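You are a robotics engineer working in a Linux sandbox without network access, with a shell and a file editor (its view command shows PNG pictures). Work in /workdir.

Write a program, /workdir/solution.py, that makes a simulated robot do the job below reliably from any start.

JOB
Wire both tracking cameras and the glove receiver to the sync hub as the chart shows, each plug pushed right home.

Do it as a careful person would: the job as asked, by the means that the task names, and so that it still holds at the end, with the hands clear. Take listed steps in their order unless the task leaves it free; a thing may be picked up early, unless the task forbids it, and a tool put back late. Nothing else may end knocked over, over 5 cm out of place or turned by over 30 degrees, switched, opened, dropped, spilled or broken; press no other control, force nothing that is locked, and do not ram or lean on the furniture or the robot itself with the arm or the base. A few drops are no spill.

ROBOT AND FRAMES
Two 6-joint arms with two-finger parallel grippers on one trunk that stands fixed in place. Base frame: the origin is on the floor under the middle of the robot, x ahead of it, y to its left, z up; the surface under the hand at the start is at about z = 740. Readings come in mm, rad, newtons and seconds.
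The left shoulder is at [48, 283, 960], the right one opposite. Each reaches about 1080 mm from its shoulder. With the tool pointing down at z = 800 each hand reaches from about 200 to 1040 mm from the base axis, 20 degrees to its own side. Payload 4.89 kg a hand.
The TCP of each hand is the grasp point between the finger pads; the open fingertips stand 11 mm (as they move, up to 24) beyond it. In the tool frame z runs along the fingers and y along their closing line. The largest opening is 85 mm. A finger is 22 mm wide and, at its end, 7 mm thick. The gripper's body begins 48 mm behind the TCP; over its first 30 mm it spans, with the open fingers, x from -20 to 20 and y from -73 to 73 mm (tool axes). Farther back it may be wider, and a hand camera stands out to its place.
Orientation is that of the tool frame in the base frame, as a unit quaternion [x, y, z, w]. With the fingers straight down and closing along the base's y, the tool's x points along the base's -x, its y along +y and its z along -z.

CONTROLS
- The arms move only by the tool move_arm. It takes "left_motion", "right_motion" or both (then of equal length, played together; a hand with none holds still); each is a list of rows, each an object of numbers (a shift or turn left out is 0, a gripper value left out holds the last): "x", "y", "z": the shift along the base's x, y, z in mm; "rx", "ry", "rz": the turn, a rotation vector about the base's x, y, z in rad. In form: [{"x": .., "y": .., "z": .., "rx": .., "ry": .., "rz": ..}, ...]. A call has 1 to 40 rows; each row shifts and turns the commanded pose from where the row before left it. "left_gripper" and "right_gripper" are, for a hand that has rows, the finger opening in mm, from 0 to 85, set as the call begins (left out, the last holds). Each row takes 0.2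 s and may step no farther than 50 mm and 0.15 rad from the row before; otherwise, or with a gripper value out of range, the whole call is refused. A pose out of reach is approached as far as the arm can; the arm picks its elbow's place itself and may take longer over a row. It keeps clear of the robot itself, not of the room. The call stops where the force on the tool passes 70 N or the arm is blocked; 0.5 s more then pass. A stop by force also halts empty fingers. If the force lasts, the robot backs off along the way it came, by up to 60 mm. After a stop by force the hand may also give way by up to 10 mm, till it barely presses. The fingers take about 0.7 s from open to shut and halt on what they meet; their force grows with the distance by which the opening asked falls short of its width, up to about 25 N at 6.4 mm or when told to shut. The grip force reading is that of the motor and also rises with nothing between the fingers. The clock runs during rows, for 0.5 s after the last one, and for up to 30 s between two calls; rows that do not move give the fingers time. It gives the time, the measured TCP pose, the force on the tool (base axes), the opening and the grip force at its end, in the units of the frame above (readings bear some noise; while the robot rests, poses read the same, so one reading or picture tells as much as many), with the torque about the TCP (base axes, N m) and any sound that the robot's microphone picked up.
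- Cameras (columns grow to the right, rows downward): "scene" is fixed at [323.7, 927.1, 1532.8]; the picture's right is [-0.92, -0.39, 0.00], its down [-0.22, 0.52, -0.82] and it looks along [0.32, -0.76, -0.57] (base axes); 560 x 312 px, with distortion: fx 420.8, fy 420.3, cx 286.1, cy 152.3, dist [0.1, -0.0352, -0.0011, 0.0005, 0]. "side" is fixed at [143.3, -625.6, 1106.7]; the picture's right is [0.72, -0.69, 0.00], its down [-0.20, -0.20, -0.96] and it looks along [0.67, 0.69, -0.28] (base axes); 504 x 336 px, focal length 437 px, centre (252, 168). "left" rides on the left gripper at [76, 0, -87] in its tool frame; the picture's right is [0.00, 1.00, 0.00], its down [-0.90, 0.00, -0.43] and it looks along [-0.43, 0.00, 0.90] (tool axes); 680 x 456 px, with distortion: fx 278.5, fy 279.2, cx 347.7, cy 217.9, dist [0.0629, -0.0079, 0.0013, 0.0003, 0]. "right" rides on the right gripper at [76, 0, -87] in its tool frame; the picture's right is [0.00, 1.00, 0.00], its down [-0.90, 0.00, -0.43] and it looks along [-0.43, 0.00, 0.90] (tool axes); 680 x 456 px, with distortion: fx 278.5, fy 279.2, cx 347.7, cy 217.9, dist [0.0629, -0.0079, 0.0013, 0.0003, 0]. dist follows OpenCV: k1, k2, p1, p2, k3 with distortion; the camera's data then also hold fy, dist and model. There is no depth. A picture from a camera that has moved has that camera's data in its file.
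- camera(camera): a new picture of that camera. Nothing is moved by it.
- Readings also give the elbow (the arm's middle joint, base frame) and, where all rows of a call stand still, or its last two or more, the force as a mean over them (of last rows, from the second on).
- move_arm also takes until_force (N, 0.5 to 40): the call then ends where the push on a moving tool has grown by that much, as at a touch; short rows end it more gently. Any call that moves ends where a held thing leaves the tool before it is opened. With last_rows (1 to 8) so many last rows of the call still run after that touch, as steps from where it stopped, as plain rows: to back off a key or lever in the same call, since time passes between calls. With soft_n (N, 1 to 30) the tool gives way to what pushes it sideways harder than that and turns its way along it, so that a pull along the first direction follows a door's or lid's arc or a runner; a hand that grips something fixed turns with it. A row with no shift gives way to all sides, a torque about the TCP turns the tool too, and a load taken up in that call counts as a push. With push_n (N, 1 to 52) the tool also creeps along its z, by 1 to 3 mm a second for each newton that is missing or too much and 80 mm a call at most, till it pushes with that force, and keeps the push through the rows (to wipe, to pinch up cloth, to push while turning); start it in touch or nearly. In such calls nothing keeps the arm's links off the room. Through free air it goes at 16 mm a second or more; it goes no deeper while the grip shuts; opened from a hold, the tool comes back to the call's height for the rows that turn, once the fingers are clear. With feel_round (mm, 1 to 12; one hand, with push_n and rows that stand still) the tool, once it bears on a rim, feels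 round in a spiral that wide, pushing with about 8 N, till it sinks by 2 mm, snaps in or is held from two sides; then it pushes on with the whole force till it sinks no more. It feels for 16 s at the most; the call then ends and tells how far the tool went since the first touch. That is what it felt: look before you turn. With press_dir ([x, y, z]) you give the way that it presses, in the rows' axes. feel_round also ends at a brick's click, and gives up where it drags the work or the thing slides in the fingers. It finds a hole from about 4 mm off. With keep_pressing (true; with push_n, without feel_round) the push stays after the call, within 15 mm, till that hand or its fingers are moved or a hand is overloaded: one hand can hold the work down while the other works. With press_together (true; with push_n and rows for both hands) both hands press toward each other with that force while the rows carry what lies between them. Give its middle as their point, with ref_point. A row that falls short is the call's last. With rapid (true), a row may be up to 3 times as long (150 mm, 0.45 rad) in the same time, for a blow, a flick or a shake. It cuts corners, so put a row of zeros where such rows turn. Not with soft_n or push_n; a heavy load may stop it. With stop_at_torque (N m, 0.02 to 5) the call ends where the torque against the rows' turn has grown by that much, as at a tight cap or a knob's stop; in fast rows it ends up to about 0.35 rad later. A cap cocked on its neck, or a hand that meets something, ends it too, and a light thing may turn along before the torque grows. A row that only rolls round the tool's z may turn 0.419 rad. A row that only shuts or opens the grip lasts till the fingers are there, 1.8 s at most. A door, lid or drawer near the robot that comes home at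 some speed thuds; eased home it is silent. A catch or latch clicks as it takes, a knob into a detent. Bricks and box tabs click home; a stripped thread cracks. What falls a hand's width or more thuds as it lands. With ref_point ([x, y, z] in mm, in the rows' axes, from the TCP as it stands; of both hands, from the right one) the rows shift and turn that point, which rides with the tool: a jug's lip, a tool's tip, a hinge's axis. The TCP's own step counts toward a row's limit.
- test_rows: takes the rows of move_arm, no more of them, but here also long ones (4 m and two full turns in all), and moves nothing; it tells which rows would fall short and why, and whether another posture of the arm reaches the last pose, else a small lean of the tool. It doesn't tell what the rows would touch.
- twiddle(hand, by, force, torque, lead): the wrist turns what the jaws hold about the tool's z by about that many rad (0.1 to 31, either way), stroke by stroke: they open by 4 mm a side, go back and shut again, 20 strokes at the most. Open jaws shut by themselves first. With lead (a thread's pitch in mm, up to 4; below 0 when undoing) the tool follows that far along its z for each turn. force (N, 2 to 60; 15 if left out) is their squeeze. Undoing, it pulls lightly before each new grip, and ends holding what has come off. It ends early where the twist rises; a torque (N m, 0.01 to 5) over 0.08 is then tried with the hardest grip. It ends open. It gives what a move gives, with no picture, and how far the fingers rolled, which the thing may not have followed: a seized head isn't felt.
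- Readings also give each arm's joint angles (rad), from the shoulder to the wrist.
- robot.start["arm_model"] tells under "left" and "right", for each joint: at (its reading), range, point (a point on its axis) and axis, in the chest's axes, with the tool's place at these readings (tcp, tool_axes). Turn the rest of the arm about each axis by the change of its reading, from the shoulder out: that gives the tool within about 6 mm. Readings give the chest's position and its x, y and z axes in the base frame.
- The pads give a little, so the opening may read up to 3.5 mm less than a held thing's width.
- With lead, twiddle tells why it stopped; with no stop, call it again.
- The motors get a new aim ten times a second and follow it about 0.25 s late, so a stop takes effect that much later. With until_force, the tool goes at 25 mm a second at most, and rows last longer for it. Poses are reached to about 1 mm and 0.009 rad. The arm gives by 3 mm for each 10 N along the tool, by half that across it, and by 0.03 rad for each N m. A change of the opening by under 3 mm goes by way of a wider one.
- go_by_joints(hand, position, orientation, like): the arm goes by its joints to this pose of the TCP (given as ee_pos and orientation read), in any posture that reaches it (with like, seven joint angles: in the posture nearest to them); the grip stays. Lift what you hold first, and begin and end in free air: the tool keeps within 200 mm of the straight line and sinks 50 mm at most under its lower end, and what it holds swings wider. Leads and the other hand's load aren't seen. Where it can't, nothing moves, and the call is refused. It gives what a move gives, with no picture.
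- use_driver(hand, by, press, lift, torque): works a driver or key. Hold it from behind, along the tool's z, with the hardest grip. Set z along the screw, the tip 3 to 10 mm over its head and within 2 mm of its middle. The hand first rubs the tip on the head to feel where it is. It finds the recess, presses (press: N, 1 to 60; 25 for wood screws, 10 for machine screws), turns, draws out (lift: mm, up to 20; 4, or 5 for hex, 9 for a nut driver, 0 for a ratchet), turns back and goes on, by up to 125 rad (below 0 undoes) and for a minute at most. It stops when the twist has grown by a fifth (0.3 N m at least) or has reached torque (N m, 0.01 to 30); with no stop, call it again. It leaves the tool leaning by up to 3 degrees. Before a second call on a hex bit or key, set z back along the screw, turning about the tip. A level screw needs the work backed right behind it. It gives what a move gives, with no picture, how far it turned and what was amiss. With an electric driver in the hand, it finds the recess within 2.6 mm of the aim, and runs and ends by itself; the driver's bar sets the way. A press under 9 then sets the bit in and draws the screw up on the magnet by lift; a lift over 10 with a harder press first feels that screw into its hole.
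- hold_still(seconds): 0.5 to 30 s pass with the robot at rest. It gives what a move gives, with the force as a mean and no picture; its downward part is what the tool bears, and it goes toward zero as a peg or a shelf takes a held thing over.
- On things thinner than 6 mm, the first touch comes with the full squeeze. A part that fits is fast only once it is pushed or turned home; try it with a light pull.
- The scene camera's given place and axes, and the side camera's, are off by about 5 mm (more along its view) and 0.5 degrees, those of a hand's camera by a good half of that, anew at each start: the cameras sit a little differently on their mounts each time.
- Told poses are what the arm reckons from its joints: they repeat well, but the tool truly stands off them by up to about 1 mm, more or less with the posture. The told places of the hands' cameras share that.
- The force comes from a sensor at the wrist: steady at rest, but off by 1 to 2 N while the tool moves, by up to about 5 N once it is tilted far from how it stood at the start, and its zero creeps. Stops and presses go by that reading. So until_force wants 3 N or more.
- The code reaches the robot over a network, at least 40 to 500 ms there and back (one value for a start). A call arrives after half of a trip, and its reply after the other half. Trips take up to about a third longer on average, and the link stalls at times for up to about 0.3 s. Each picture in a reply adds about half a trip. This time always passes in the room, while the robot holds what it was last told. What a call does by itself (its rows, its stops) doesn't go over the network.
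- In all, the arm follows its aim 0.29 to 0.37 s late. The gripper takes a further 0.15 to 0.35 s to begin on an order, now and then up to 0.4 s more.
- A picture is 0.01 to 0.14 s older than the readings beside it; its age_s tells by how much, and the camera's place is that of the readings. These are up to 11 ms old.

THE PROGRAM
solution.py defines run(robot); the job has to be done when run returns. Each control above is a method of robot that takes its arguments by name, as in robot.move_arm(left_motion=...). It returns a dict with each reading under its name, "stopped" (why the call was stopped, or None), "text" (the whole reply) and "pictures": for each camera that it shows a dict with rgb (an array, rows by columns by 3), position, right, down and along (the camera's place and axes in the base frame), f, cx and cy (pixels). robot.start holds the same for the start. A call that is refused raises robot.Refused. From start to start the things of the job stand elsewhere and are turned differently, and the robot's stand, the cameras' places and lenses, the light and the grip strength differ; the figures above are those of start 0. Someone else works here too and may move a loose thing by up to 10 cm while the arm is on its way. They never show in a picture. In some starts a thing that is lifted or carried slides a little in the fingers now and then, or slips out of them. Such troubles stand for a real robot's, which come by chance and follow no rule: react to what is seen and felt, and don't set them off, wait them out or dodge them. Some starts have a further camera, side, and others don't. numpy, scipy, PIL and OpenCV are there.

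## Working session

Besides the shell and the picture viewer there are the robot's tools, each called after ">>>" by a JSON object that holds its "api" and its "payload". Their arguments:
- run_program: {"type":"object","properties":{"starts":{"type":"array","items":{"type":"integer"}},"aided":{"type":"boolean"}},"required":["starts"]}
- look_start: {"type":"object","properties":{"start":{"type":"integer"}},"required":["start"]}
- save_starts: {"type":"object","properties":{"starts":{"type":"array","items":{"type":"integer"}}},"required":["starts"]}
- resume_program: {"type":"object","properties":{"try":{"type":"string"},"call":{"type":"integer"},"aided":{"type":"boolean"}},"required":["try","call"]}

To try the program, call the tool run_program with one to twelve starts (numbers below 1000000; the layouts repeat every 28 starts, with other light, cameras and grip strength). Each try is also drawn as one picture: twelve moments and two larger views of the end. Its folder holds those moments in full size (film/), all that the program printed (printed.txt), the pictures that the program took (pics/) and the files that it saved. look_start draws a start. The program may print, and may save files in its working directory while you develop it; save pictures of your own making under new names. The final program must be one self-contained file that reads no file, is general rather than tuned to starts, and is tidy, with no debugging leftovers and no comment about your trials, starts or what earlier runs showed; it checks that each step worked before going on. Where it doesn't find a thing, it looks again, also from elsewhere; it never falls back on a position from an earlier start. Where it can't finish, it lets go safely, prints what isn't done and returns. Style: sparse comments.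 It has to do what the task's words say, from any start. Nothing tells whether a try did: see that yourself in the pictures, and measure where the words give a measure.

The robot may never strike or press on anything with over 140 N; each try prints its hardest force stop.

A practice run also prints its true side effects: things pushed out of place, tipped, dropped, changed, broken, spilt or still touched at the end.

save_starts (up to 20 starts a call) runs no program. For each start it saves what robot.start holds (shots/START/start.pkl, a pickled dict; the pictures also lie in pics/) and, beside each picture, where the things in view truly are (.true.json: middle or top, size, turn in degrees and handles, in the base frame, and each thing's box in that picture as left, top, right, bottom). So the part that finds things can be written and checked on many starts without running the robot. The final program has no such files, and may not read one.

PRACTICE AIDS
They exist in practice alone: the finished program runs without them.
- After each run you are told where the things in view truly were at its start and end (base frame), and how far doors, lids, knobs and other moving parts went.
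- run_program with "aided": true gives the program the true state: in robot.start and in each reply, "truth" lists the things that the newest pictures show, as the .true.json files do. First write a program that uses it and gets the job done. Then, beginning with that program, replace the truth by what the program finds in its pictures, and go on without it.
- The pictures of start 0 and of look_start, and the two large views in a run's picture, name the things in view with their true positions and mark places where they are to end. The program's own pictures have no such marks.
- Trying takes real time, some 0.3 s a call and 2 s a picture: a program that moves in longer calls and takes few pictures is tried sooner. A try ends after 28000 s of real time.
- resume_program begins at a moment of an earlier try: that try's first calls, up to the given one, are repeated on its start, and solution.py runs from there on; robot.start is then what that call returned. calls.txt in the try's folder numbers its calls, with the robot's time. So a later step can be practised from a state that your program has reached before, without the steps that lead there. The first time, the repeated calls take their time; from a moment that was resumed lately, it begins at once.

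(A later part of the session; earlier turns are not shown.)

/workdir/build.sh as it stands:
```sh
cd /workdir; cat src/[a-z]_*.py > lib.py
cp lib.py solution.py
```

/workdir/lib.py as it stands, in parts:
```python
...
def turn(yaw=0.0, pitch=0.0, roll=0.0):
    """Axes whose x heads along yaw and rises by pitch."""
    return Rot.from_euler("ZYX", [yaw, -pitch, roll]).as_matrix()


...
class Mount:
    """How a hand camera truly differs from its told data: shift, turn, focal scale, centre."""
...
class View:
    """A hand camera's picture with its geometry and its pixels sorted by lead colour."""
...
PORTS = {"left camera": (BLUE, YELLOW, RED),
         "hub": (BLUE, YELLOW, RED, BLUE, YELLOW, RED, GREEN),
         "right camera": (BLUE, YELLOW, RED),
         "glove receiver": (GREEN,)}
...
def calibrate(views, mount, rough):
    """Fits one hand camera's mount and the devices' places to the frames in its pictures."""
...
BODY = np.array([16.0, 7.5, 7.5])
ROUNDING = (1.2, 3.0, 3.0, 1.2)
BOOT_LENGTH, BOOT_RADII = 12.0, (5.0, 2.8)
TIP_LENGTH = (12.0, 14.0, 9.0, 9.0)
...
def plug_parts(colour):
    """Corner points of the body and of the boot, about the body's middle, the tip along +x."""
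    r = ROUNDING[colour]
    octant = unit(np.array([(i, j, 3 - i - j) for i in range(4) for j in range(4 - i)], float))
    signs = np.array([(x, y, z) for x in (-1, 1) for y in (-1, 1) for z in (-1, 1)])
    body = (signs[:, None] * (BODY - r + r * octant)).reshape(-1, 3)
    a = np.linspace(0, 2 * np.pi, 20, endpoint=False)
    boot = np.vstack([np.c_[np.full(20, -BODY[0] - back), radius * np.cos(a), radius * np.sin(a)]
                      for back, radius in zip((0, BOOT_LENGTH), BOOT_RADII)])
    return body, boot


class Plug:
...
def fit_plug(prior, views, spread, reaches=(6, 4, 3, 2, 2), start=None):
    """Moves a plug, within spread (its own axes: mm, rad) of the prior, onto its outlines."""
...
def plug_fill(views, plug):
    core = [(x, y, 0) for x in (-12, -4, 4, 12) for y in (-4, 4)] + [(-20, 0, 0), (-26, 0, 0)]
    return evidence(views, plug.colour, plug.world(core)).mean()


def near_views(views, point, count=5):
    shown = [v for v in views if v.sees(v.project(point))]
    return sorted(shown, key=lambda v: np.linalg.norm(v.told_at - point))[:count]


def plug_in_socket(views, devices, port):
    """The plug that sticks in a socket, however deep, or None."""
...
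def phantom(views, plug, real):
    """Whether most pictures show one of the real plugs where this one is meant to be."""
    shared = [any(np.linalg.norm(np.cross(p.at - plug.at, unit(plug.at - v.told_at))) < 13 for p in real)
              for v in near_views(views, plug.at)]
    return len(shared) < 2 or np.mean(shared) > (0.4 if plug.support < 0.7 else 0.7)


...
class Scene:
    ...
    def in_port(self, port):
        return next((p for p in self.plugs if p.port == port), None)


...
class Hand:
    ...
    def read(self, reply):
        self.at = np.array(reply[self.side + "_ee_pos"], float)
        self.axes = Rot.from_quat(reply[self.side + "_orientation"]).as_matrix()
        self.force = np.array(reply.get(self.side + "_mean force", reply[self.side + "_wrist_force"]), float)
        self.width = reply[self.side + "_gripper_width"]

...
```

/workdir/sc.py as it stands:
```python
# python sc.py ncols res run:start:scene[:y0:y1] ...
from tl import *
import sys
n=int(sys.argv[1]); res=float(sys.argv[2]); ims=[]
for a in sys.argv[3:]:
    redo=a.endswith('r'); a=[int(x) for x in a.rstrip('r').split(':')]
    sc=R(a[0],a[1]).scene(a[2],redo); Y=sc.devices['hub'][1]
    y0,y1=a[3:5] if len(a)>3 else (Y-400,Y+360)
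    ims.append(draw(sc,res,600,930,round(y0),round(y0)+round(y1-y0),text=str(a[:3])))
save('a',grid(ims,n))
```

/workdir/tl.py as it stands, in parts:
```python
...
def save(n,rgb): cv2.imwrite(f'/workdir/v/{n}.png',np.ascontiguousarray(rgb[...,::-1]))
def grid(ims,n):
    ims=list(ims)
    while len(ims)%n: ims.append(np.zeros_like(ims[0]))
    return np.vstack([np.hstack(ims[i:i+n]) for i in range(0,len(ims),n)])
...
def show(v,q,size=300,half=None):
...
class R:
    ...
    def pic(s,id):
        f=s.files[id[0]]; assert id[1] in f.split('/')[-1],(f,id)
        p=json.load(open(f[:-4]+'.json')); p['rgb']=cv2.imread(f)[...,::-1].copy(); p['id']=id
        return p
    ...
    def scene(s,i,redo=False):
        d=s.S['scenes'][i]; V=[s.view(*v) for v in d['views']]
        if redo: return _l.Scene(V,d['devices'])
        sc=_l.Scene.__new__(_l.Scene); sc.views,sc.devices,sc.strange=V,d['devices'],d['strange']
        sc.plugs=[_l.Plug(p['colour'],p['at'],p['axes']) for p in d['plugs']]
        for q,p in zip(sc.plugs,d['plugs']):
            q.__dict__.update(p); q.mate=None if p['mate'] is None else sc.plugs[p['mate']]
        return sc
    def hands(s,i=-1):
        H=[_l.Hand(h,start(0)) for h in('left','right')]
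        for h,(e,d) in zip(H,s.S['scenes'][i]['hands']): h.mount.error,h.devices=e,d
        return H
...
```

View /workdir/v/a.png

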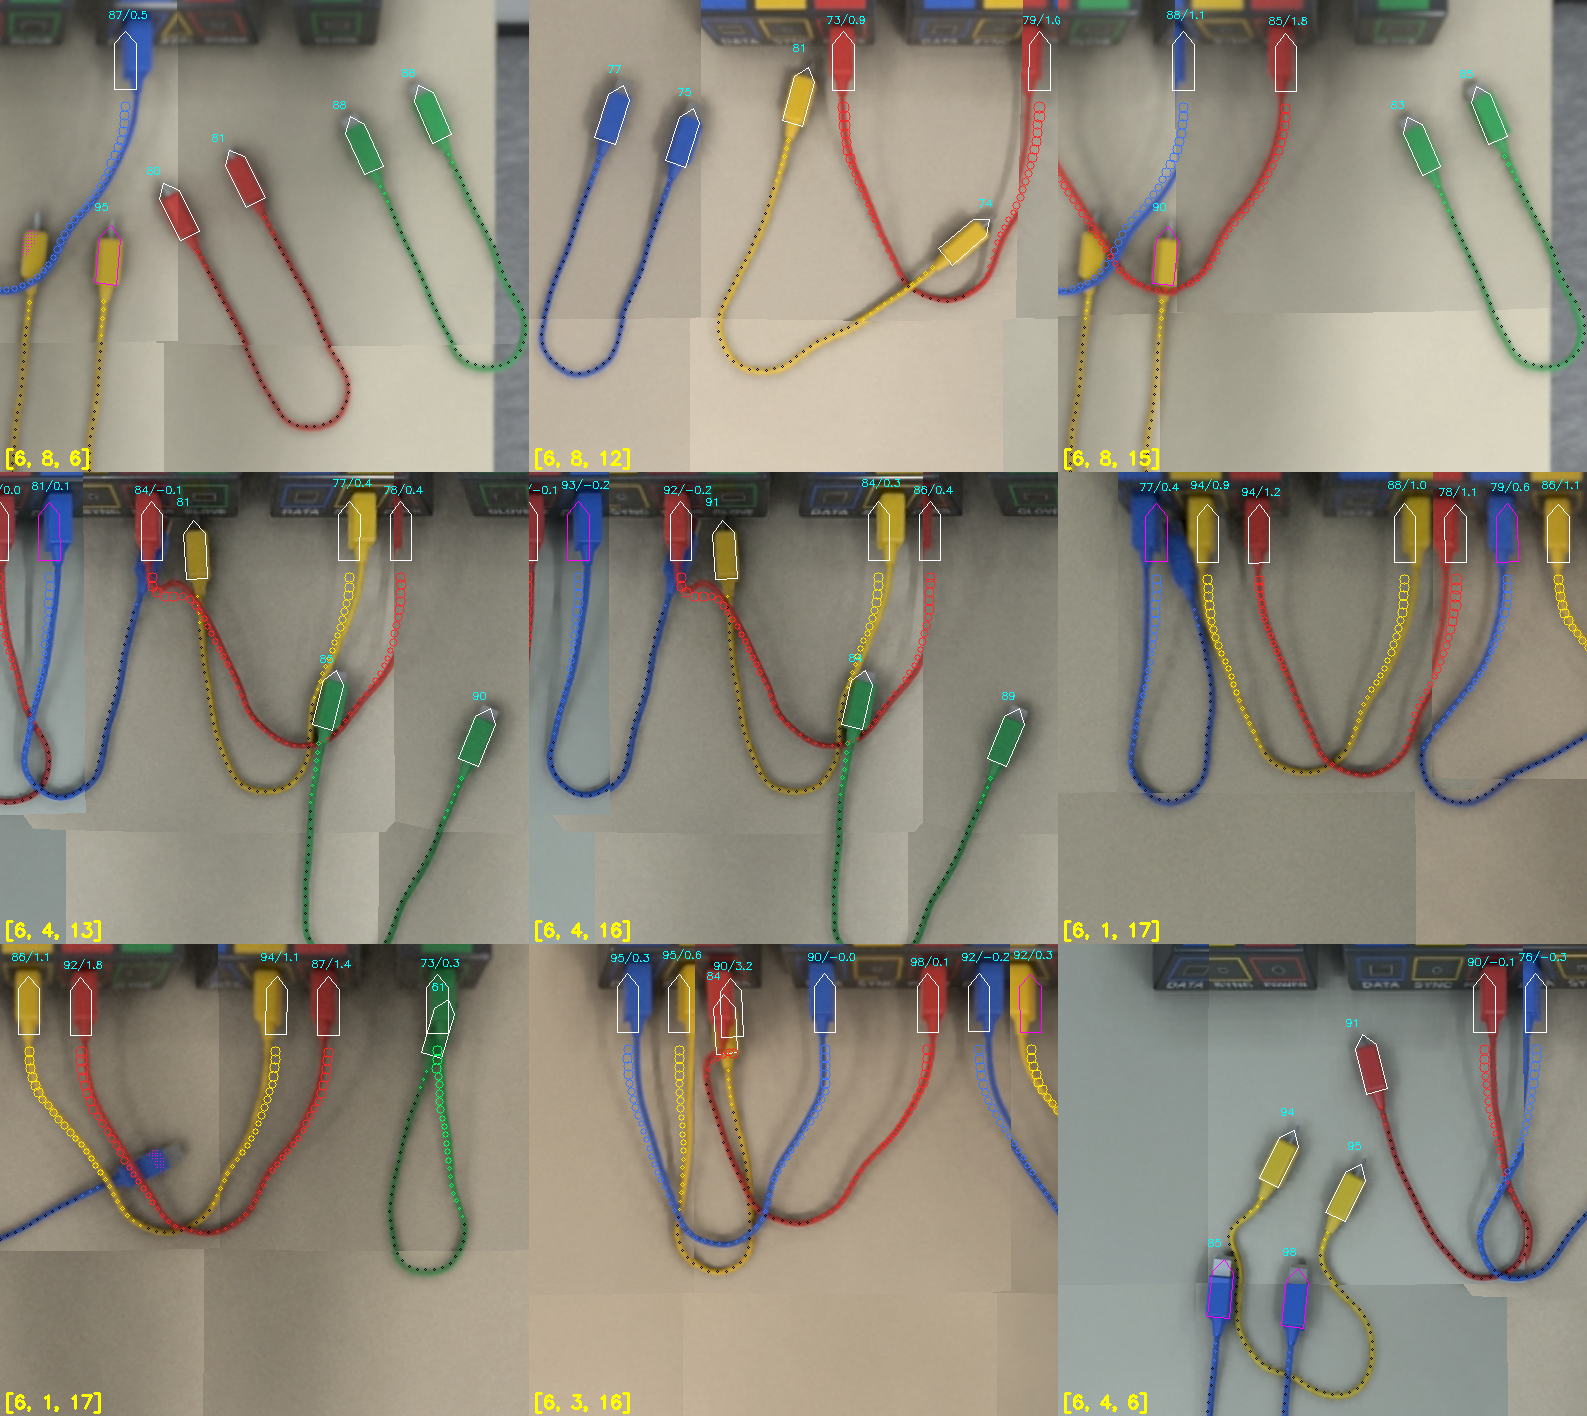

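```bash
cd /workdir && cat > t9.py <<'E'
from tl import *
from lib import *
import lib
ims=[]
for st,i,c,at,yw in ((8,6,1,(752,-75,747.4),-5),(1,17,0,(773,-78,747.4),-65),(1,17,0,(870,264,747.4),15)):
    sc=R(6,st).scene(i); g=Plug(c,at,turn(np.radians(yw))); V=near_views(sc.views,g.at)
    f=fit_plug(g,V,[5,5,5,.15,.2,.2],(6,5,4,3,2,2)); print(f.at,np.degrees(f.yaw),f.support,plug_fill(sc.views,f),phantom(sc.views,f,[p for p in sc.plugs if p.colour==c]))
    g=Plug(c,at,turn(np.radians(yw+180))); f2=fit_plug(g,V,[5,5,5,.15,.2,.2],(6,5,4,3,2,2)); print('   rev',f2.support,plug_fill(sc.views,f2))
    ims+=[show(v,f,260) for v in V[:3]]
sc=R(6,8).scene(38)
for port in (('hub',5),('hub',4),('hub',3)):
    f=sc.in_port(port); ims+=[show(v,f,260) for v in near_views(sc.views,f.at)[:3]]
save('a',grid(ims,6))
E
python t9.py
```

```text
[751.72 -73.95 748.31] -5.510499897810753 0.7842105263157895 1.0343058414861903 False
   rev 0.5935828877005348 0.28008093816977764
[773.36 -79.23 748.33] -64.73070726937719 0.8176470588235294 0.8899138025248148 False
   rev 0.6353591160220995 0.35924483972741683
[866.92 263.71 748.23] 14.195361292747895 0.7062937062937062 1.1961945758074646 False
   rev 0.5492957746478874 1.1433461739203294
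```

View /workdir/v/a.png

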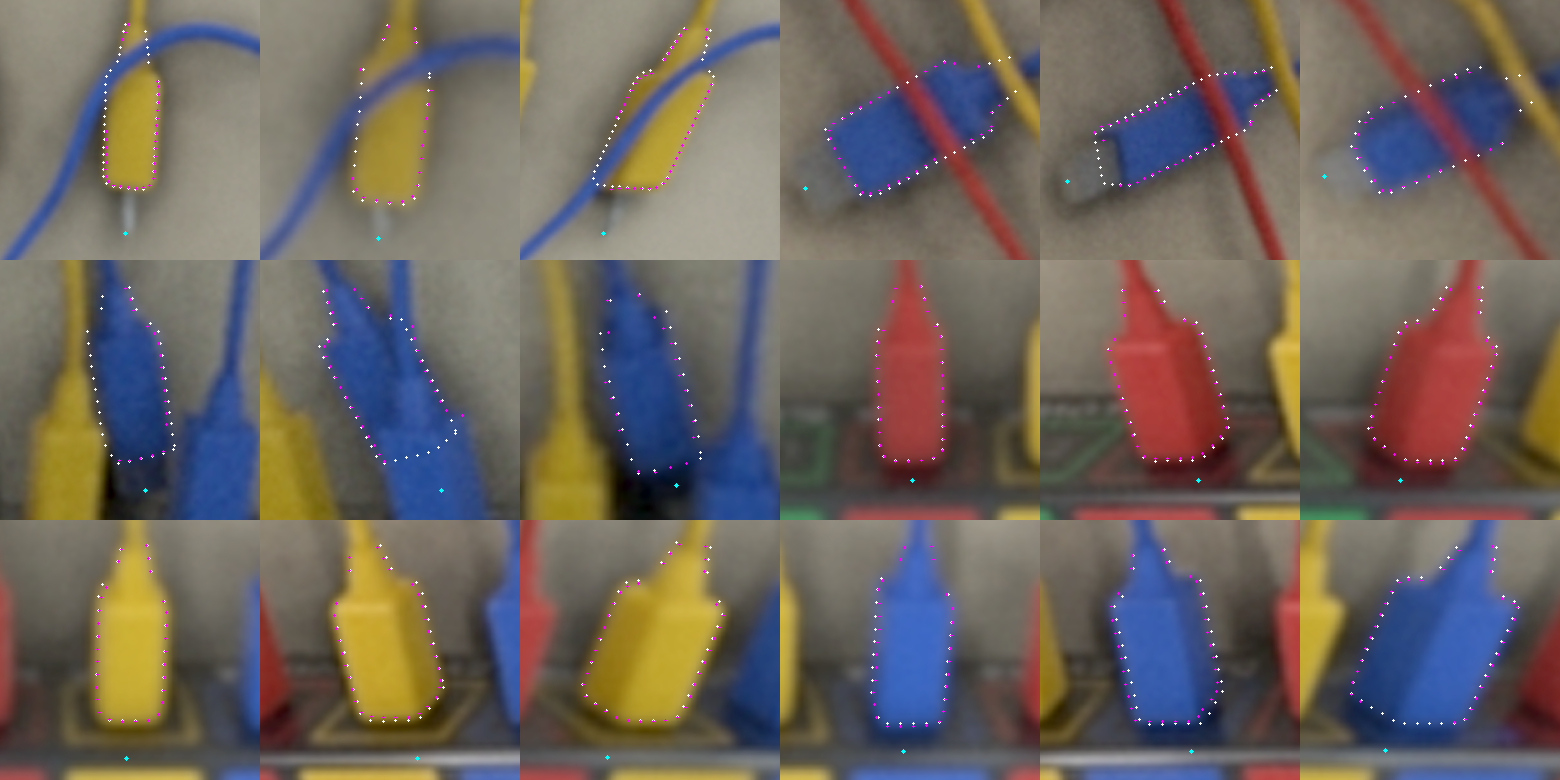

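```bash
cd /workdir && python - <<'E'
p='src/c_plugs.py'; s=open(p).read()
s=s.replace("    r = ROUNDING[colour]\n","    r = np.array([END_ROUNDING, ROUNDING[colour], ROUNDING[colour]])\n")
s=s.replace("ROUNDING = (1.2, 3.0, 3.0, 1.2)\n","ROUNDING, END_ROUNDING = (1.2, 3.0, 3.0, 1.2), 1.0\n")
open(p,'w').write(s)
E
sh build.sh; cat > t10.py <<'E'
from tl import *
from lib import *
import lib,time
D=[]
for st,last in ((0,14),(1,23),(3,9),(4,5),(8,22),(19,17)):
    r=R(6,st); H=r.hands(); old=[h.mount.error.copy() for h in H]; new=[];devs=[]
    rough=r.S['scenes'][0]['devices']
    for k,h in enumerate(H):
        m=Mount(); V=[View(r.pic((i,h.side)),m,85) for i in range(k,22,2)]
        devs.append(calibrate(V,m,{n:v+[1,1,770-v[2],0] for n,v in rough.items()})); new.append(m.error)
        print(st,h.side[0],old[k][:3],m.error[:3],old[k][3:7]*1e3,m.error[3:7]*1e3,h.devices['hub'][:3],devs[-1]['hub'][:3])
    D.append((st,last,old,new,devs))
pickle.dump(D,open('cal6.pkl','wb'))
E
python t10.py
cat > t11.py <<'E'
from tl import *
from lib import *
import lib,time
D=pickle.load(open('cal6.pkl','rb')); S=[]
res={}
for st,last,old,new,devs in D:
    r=R(6,st); s0,s1=r.scene(0),r.scene(last)
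    for cal in (0,1):
      for v in s0.views+s1.views: v.mount.error=(old,new)[cal][v.id[1]=='right']
      dev=s1.devices if cal==0 else {n:np.mean([f[n] for f in devs if n in f],0) for n in PORTS}
      for rr,e in (((1.2,3),1.0),((1.2,3),.3),((2,4),1.0),((.5,2),1.0),((2,3),2.0))[:1+4*cal]:
        lib.ROUNDING=(rr[0],rr[1],rr[1],rr[0]); lib.END_ROUNDING=e
        o=res.setdefault((cal,rr,e),[[],[]])
        for p in s0.plugs:
            f=fit_plug(p,near_views(s0.views,p.at),[5,5,5,.15,.2,.2],(2,2)); o[0].append((st,p.colour,f.at[2]-740,np.degrees(f.axes[2,0]),f.support))
        for p in s1.plugs:
            if p.port:
                f=plug_in_socket(s1.views,dev,p.port); o[1].append((st,p.colour,f.gap,f.at[2]-770,f.support))
for k,(a,b) in res.items():
    a,b=np.array(a),np.array(b); print(k)
    print('  loose z,pitch,sup by colour',*[np.median(a[a[:,1]==c,2:],0) for c in range(4)],'z by start',np.array([np.median(a[a[:,0]==d[0],2]) for d in D]))
    print('  seated gap,z,sup',*[np.mean(b[b[:,1]==c,2:],0) for c in range(4)],'gap by start',np.array([np.mean(b[b[:,0]==d[0],2]) for d in D]),b[:,2].std().round(2))
E
python t11.py
```

```text
0 l [ 0.52  1.84 -1.37] [ 0.63  1.88 -1.47] [ 4.64 -0.61 -1.46  0.04] [ 4.73 -0.67 -1.51  0.7 ] [899.93 -15.49 769.87] [899.96 -15.48 769.87]
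0 r [ 2.33 -0.06  1.17] [2.   0.03 1.17] [-2.3  -3.52  3.23  0.37] [-1.97 -3.21  3.19  0.34] [899.46 -14.28 770.52] [899.44 -14.34 770.52]
1 l [-0.38 -2.97 -2.02] [-0.76 -3.03 -2.05] [ 0.06  1.18 -1.29 -0.93] [-0.11  1.66 -1.32 -0.99] [899.63  35.27 769.94] [899.65  35.22 769.93]
1 r [2.21 1.35 6.77] [2.47 1.24 6.91] [0.03 2.15 3.88 1.75] [-0.24  2.14  3.66  0.66] [899.64  35.61 770.35] [899.55  35.69 770.37]
3 l [-0.95 -0.69 -0.18] [-1.11 -0.57 -0.27] [-0.89  1.29 -3.36 -2.26] [-0.63  1.58 -3.49 -1.91] [900.53 -14.91 769.99] [900.58 -14.94 769.98]
3 r [-2.43  0.26 -2.26] [-2.9   0.49 -2.23] [-3.46  3.2   2.32 -0.07] [-2.65  3.67  2.36 -0.34] [900.02 -15.   769.95] [899.98 -15.12 769.97]
4 l [-4.24  4.09  0.12] [-4.1   4.2   0.41] [-2.83  0.69 -6.19 -0.08] [-2.12  0.37 -6.08 -2.08] [899.41  36.01 769.81] [899.34  36.01 769.81]
4 r [-0.66 -4.47 -6.96] [-0.57 -4.79 -6.98] [-1.74 -4.38 -1.55 -1.59] [-2.67 -4.39 -1.72 -1.29] [900.65  34.57 770.18] [900.62  34.65 770.17]
8 l [-1.51 -0.87 -2.  ] [-1.74 -0.86 -1.98] [ 3.43 -1.82  1.21  0.24] [ 3.51 -1.46  1.1  -0.11] [899.34  35.09 769.55] [899.39  35.04 769.53]
8 r [ 2.56  3.67 -2.78] [ 2.72  3.44 -2.84] [-3.02  1.97 -1.12 -1.34] [-3.77  1.91 -1.27 -0.85] [899.95  36.33 770.61] [899.9  36.4 770.6]
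19 l [ 2.57 -1.52  1.12] [ 2.54 -1.51  1.17] [-0.73 -1.3  -3.98  1.19] [-0.74 -1.11 -4.06  1.  ] [899.35  84.23 769.46] [899.4   84.24 769.45]
19 r [3.06 0.18 6.85] [2.92 0.33 6.79] [-2.85 -3.38  1.26  1.49] [-2.42 -3.36  1.4   1.81] [900.61  85.34 770.78] [900.66  85.29 770.79]
(0, (1.2, 3), 1.0)
  loose z,pitch,sup by colour [ 7.65 -0.45  0.89] [ 8.05 -0.59  0.82] [ 7.88 -0.86  0.83] [ 7.22 -0.87  0.92] z by start [8.   7.88 7.2  6.69 8.43 8.05]
  seated gap,z,sup [0.57 0.69 0.85] [1.5  0.48 0.81] [1.52 0.69 0.83] [-0.4  -0.15  0.83] gap by start [1.37 1.13 0.78 0.93 1.76 0.9 ] 0.69
(1, (1.2, 3), 1.0)
  loose z,pitch,sup by colour [ 7.63 -0.53  0.88] [ 7.99 -0.61  0.82] [ 7.89 -0.9   0.83] [ 7.19 -0.98  0.93] z by start [8.07 7.84 7.24 6.81 8.38 8.07]
  seated gap,z,sup [0.6  0.7  0.84] [1.5  0.47 0.81] [1.51 0.69 0.83] [-0.26 -0.13  0.83] gap by start [1.45 1.02 0.93 1.01 1.62 0.99] 0.64
(1, (1.2, 3), 0.3)
  loose z,pitch,sup by colour [ 7.62 -0.58  0.86] [ 8.   -0.61  0.8 ] [ 7.9  -0.95  0.79] [ 7.2  -0.94  0.91] z by start [8.08 7.87 7.23 6.82 8.4  8.05]
  seated gap,z,sup [0.68 0.69 0.82] [1.98 0.48 0.79] [2.06 0.69 0.8 ] [-0.11 -0.12  0.81] gap by start [1.89 1.33 1.37 1.58 2.02 1.27] 0.82
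(1, (2, 4), 1.0)
  loose z,pitch,sup by colour [ 7.68 -0.26  0.9 ] [ 8.12 -0.6   0.88] [ 7.99 -0.51  0.87] [ 7.37 -1.    0.93] z by start [8.13 8.04 7.47 6.96 8.55 8.12]
  seated gap,z,sup [0.58 0.78 0.84] [1.39 0.54 0.82] [1.37 0.67 0.83] [-0.3   0.03  0.87] gap by start [1.32 0.93 0.85 0.73 1.48 1.04] 0.6
(1, (0.5, 2), 1.0)
  loose z,pitch,sup by colour [ 7.53 -0.64  0.85] [ 7.57 -1.44  0.7 ] [ 7.58 -1.83  0.72] [ 6.9  -1.18  0.85] z by start [7.77 7.36 6.85 6.82 8.24 7.73]
  seated gap,z,sup [0.61 0.63 0.82] [1.59 0.38 0.72] [1.62 0.57 0.75] [-0.44 -0.35  0.72] gap by start [1.54 1.01 1.   1.2  1.74 1.03] 0.71
(1, (2, 3), 2.0)
  loose z,pitch,sup by colour [ 7.72 -0.08  0.92] [ 8.01 -0.58  0.88] [ 7.89 -0.62  0.86] [ 7.43 -0.59  0.96] z by start [8.05 7.87 7.28 6.88 8.36 8.05]
  seated gap,z,sup [0.47 0.82 0.84] [1.06 0.48 0.86] [1.04 0.68 0.88] [-0.45  0.03  0.89] gap by start [1.05 0.73 0.49 0.45 1.26 0.76] 0.53
```

```bash
cd /workdir && python - <<'E'
p='src/c_plugs.py'; s=open(p).read()
s=s.replace("    r = np.array([END_ROUNDING, ROUNDING[colour], ROUNDING[colour]])\n","    r = ROUNDING[colour]\n")
s=s.replace("ROUNDING, END_ROUNDING = (1.2, 3.0, 3.0, 1.2), 1.0\n","ROUNDING = (1.2, 3.0, 3.0, 1.2)\n")
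open(p,'w').write(s)
s=open('t11.py').read()
s=s.replace("for cal in (0,1)","for cal in (1,)").replace("(((1.2,3),1.0),((1.2,3),.3),((2,4),1.0),((.5,2),1.0),((2,3),2.0))[:1+4*cal]","(((1.2,3),(16,7.5,5,2.8)),((2,4),(16,7.5,5,2.8)),((3,5),(16,7.5,5,2.8)),((2,4),(16,7.3,5,2.8)),((2,4),(15.7,7.3,5,2.8)),((2,4),(16,7.3,5.4,2.6)),((2,4),(16,7.3,4.6,2.6)))")
s=s.replace("lib.END_ROUNDING=e","lib.BODY=np.array([e[0],e[1],e[1]]); lib.BOOT_RADII=e[2:]").replace("f.gap,","f.gap+e[0]-16,")
open('t11.py','w').write(s)
E
sh build.sh; python t11.py
```

```text
(1, (1.2, 3), (16, 7.5, 5, 2.8))
  loose z,pitch,sup by colour [ 7.65 -0.45  0.89] [ 8.03 -0.42  0.92] [ 7.92 -0.67  0.9 ] [ 7.22 -0.93  0.93] z by start [8.07 7.88 7.26 6.81 8.35 8.08]
  seated gap,z,sup [0.55 0.69 0.85] [0.9  0.47 0.9 ] [0.83 0.69 0.92] [-0.26 -0.11  0.84] gap by start [0.98 0.57 0.4  0.37 1.17 0.65] 0.48
(1, (2, 4), (16, 7.5, 5, 2.8))
  loose z,pitch,sup by colour [ 7.72 -0.08  0.92] [8.22 0.08 0.96] [8.09 0.12 0.94] [ 7.43 -0.59  0.96] z by start [8.27 8.1  7.54 6.98 8.56 8.29]
  seated gap,z,sup [0.47 0.82 0.84] [0.67 0.64 0.89] [0.51 0.73 0.9 ] [-0.45  0.03  0.89] gap by start [0.72 0.38 0.15 0.15 0.89 0.51] 0.42
(1, (3, 5), (16, 7.5, 5, 2.8))
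  loose z,pitch,sup by colour [8.29 0.77 0.82] [8.48 1.02 0.81] [8.49 1.18 0.85] [7.92 0.31 0.89] z by start [8.59 8.48 8.15 7.44 8.83 8.57]
  seated gap,z,sup [0.29 1.04 0.74] [0.27 0.8  0.78] [0.06 0.75 0.75] [-0.38  0.38  0.86] gap by start [ 0.28  0.02 -0.21 -0.2   0.61  0.26] 0.42
(1, (2, 4), (16, 7.3, 5, 2.8))
  loose z,pitch,sup by colour [8.15 0.42 0.85] [8.35 0.37 0.9 ] [8.3  0.66 0.9 ] [ 7.89 -0.38  0.91] z by start [8.45 8.32 7.88 7.27 8.68 8.51]
  seated gap,z,sup [0.44 0.92 0.78] [0.59 0.74 0.82] [0.45 0.74 0.81] [-0.49  0.13  0.9 ] gap by start [0.65 0.31 0.11 0.08 0.84 0.48] 0.42
(1, (2, 4), (15.7, 7.3, 5, 2.8))
  loose z,pitch,sup by colour [8.17 0.48 0.85] [8.35 0.48 0.88] [8.33 0.83 0.89] [ 7.94 -0.12  0.91] z by start [8.48 8.35 7.9  7.25 8.74 8.53]
  seated gap,z,sup [0.38 0.98 0.78] [0.37 0.76 0.82] [0.22 0.75 0.8 ] [-0.37  0.25  0.9 ] gap by start [ 0.43  0.14 -0.04 -0.16  0.68  0.38] 0.39
(1, (2, 4), (16, 7.3, 5.4, 2.6))
  loose z,pitch,sup by colour [8.15 0.35 0.84] [8.33 0.29 0.89] [8.29 0.44 0.9 ] [ 7.88 -0.21  0.9 ] z by start [8.43 8.32 7.9  7.25 8.65 8.53]
  seated gap,z,sup [0.39 0.91 0.78] [0.54 0.7  0.81] [0.36 0.71 0.81] [-0.49  0.13  0.88] gap by start [0.61 0.24 0.02 0.   0.79 0.4 ] 0.42
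(1, (2, 4), (16, 7.3, 4.6, 2.6))
  loose z,pitch,sup by colour [8.17 0.43 0.86] [8.41 0.37 0.91] [8.37 0.79 0.9 ] [ 7.93 -0.3   0.91] z by start [8.45 8.36 7.9  7.24 8.73 8.56]
  seated gap,z,sup [0.51 0.94 0.79] [0.7  0.76 0.83] [0.58 0.8  0.82] [-0.38  0.2   0.9 ] gap by start [0.74 0.43 0.23 0.26 0.92 0.59] 0.4
```

```bash
cd /workdir && for s in 1 3 8 19; do grep -A3 "DRAG" runs/006_start$s/log.txt | grep -v "^--" | sed -E 's/^\[[0-9]+ [0-9]+s\]//; s/  */ /g' | cut -c1-100 | paste - - - - | cut -f1,3,4; done; python sc.py 4 0.8 6:8:23:80:400 6:8:24:80:400 6:8:25:80:400 6:8:26:80:400 6:1:21:-380:-60 6:1:22:-380:-60 6:1:23:-380:-60 6:19:19:100:420
```

```text
 DRAG [[765.93 243.59 740.8 ]] [-68.02 34.24 0. ] 4.65	 mv l [766.2 243.8 764.4] [ 0. -0.1 0.2] F [ 0.34 -0.17 0.2 ] w 3.2 	 mv l [697.7 278.3 768.4] [-0.48 0.26 0. ] F [ 0.2 -0.7 -1.2] w 3.2 
 DRAG [[ 810.77 -267.51 740.8 ]] [-59.15 -32.04 0. ] 2.79	 mv r [ 810.7 -267.8 764.2] [ 0. -0.1 0. ] F [-0.03 -1.02 0.46] w 3.2 	 mv r [ 751.5 -300. 768.6] [-0.05 -0.16 0.4 ] F [ 1.4 -0.3 -0.2] w 3.2 
 DRAG [[ 826.85 -263.79 740.8 ]] [-59.75 36.46 0. ] 3.38	 mv r [ 826.8 -263.2 765. ] [0. 0. 0.1] F [ 0.95 -0.45 -0.66] w 3.2 	 mv r [ 766.6 -226.8 768.9] [-0.45 -0.06 -0.1 ] F [ 1.1 -0.4 -0.6] w 3.2 
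 DRAG [[827.6 159.29 741.67]] [-40.53 -35.81 0. ] 6.79	 mv l [827.4 160.2 767.9] [-1. 0.9 -0.2] F [1. 0.95 4.44] w 3.0 	 mv l [787. 122.8 770. ] [ 0.13 -1.59 -1.9 ] F [ 0.7 -0.3 -0.8] w 3.0 
 DRAG [[ 716.81 -149.45 740.8 ]] [-0.44 54.08 0. ] 10.63	 mv r [ 717.6 -149.6 764.4] [-0.1 -0.1 -1.1] F [-0.46 0.18 1.09] w 2.7 	 mv r [716.2 -95.3 768.6] [-0.96 0.22 0.2 ] F [-0.8 -0.7 0.5] w 2.7 
 DRAG [[799.3 261.08 740.8 ]] [-54.08 0.6 0. ] 3.18	 mv l [799.1 260.5 764.8] [-0.1 0. 0. ] F [-0.12 0.04 0.43] w 3.2 	 mv l [744.7 261.4 768.6] [-0.32 0.3 -0.2 ] F [ 0.3 -0.2 -0.2] w 3.2 
 DRAG [[820.39 261.12 740.8 ]] [-60.72 28.95 0. ] 3.05	 mv l [820.5 261.7 764.3] [0. 0. 0.] F [-0.35 -0.29 0.3 ] w 3.2 	 mv l [760.1 289.8 768.2] [ 0.32 -0.85 -0.1 ] F [ 0.5 -0.2 0. ] w 3.2 
 DRAG [[746.02 233.18 740.8 ]] [-69.63 -7.18 0. ] 5.61	 mv l [746.4 233. 764.8] [0.1 0.1 0. ] F [-0.24 0. 0.41] w 3.2 	 mv l [678.4 225.7 769.8] [ 1.63 -0.12 1. ] F [4.2 0.4 0.3] w 3.2 
 DRAG [[ 825.17 -265.55 741.18]] [-30.04 44.97 0. ] 2.05	 mv r [ 825. -265.2 765.7] [-0.1 0. 0. ] F [ 0.08 -0.05 0.19] w 3.2 	 mv r [ 795.2 -220.7 769.1] [ 0.24 -0.47 -0.6 ] F [ 0.4 -0.2 -0.4] w 3.2 
 DRAG [[768.42 292.36 740.8 ]] [-67.27 35.7 0. ] 4.48	 mv l [768.1 291.7 764.8] [0. 0.2 0.2] F [-0.68 -0.61 0.31] w 3.3 	 mv l [701.2 328.6 768.8] [0.37 1.2 0. ] F [-0.7 -0.7 0.7] w 3.3 
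```

View /workdir/v/a.png

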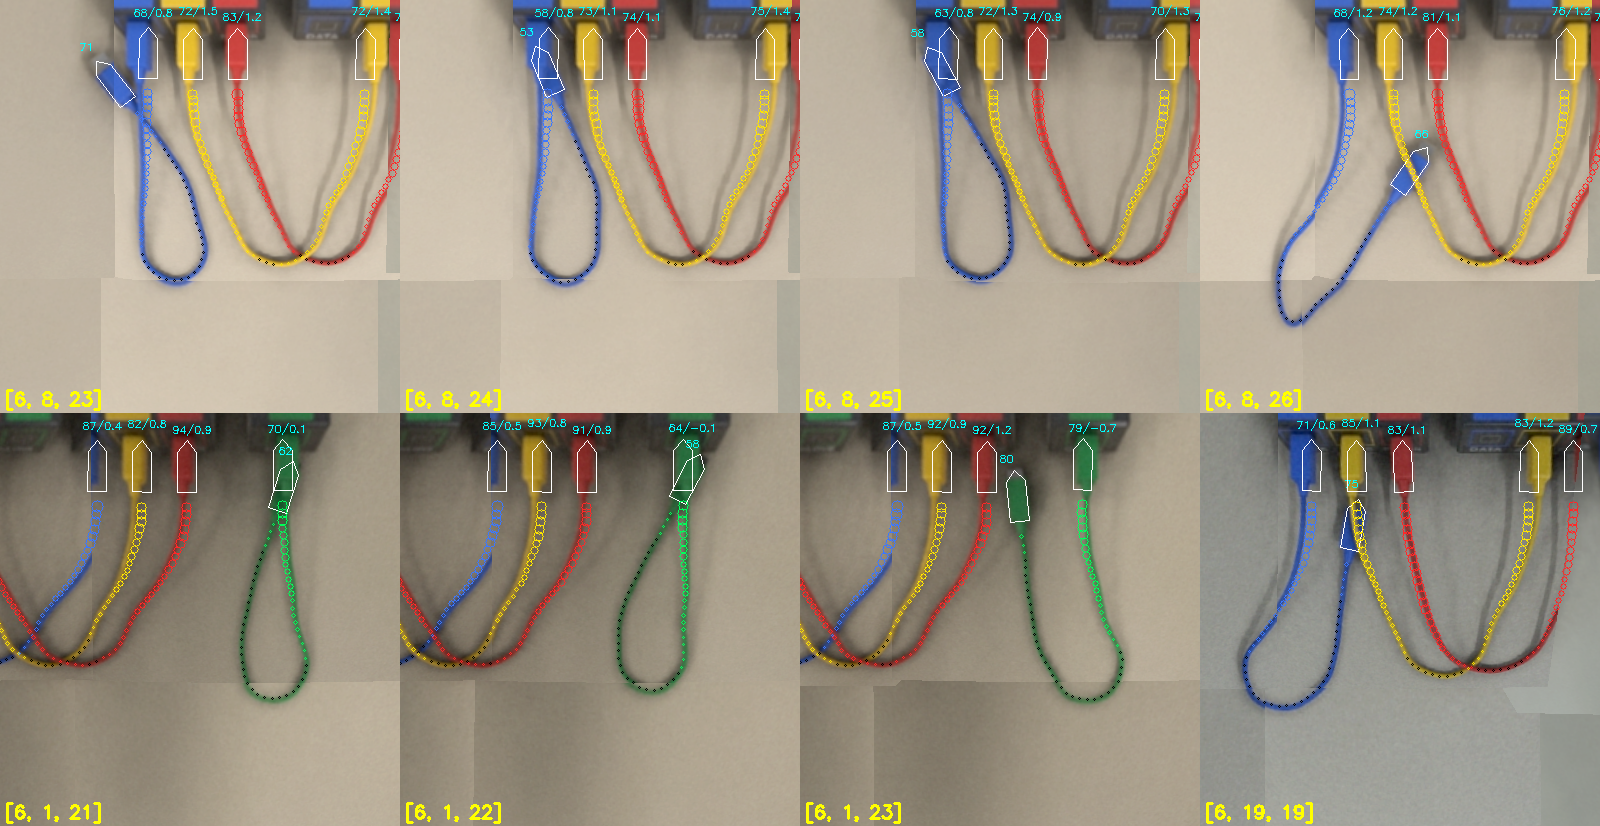

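```bash
cd /workdir && git status 2>&1 | head -2; grep -n "ROUNDING" src/*.py; ls runs; cp -r src src_run6
```

```text
bash: line 58: git: command not found
src/c_plugs.py:6:ROUNDING = (1.2, 3.0, 3.0, 1.2)
src/c_plugs.py:14:    r = ROUNDING[colour]
003_start0
004_start0
004_start19
004_start4
004_start8
005_start0
006_start0
006_start1
006_start19
006_start3
006_start4
006_start8
```

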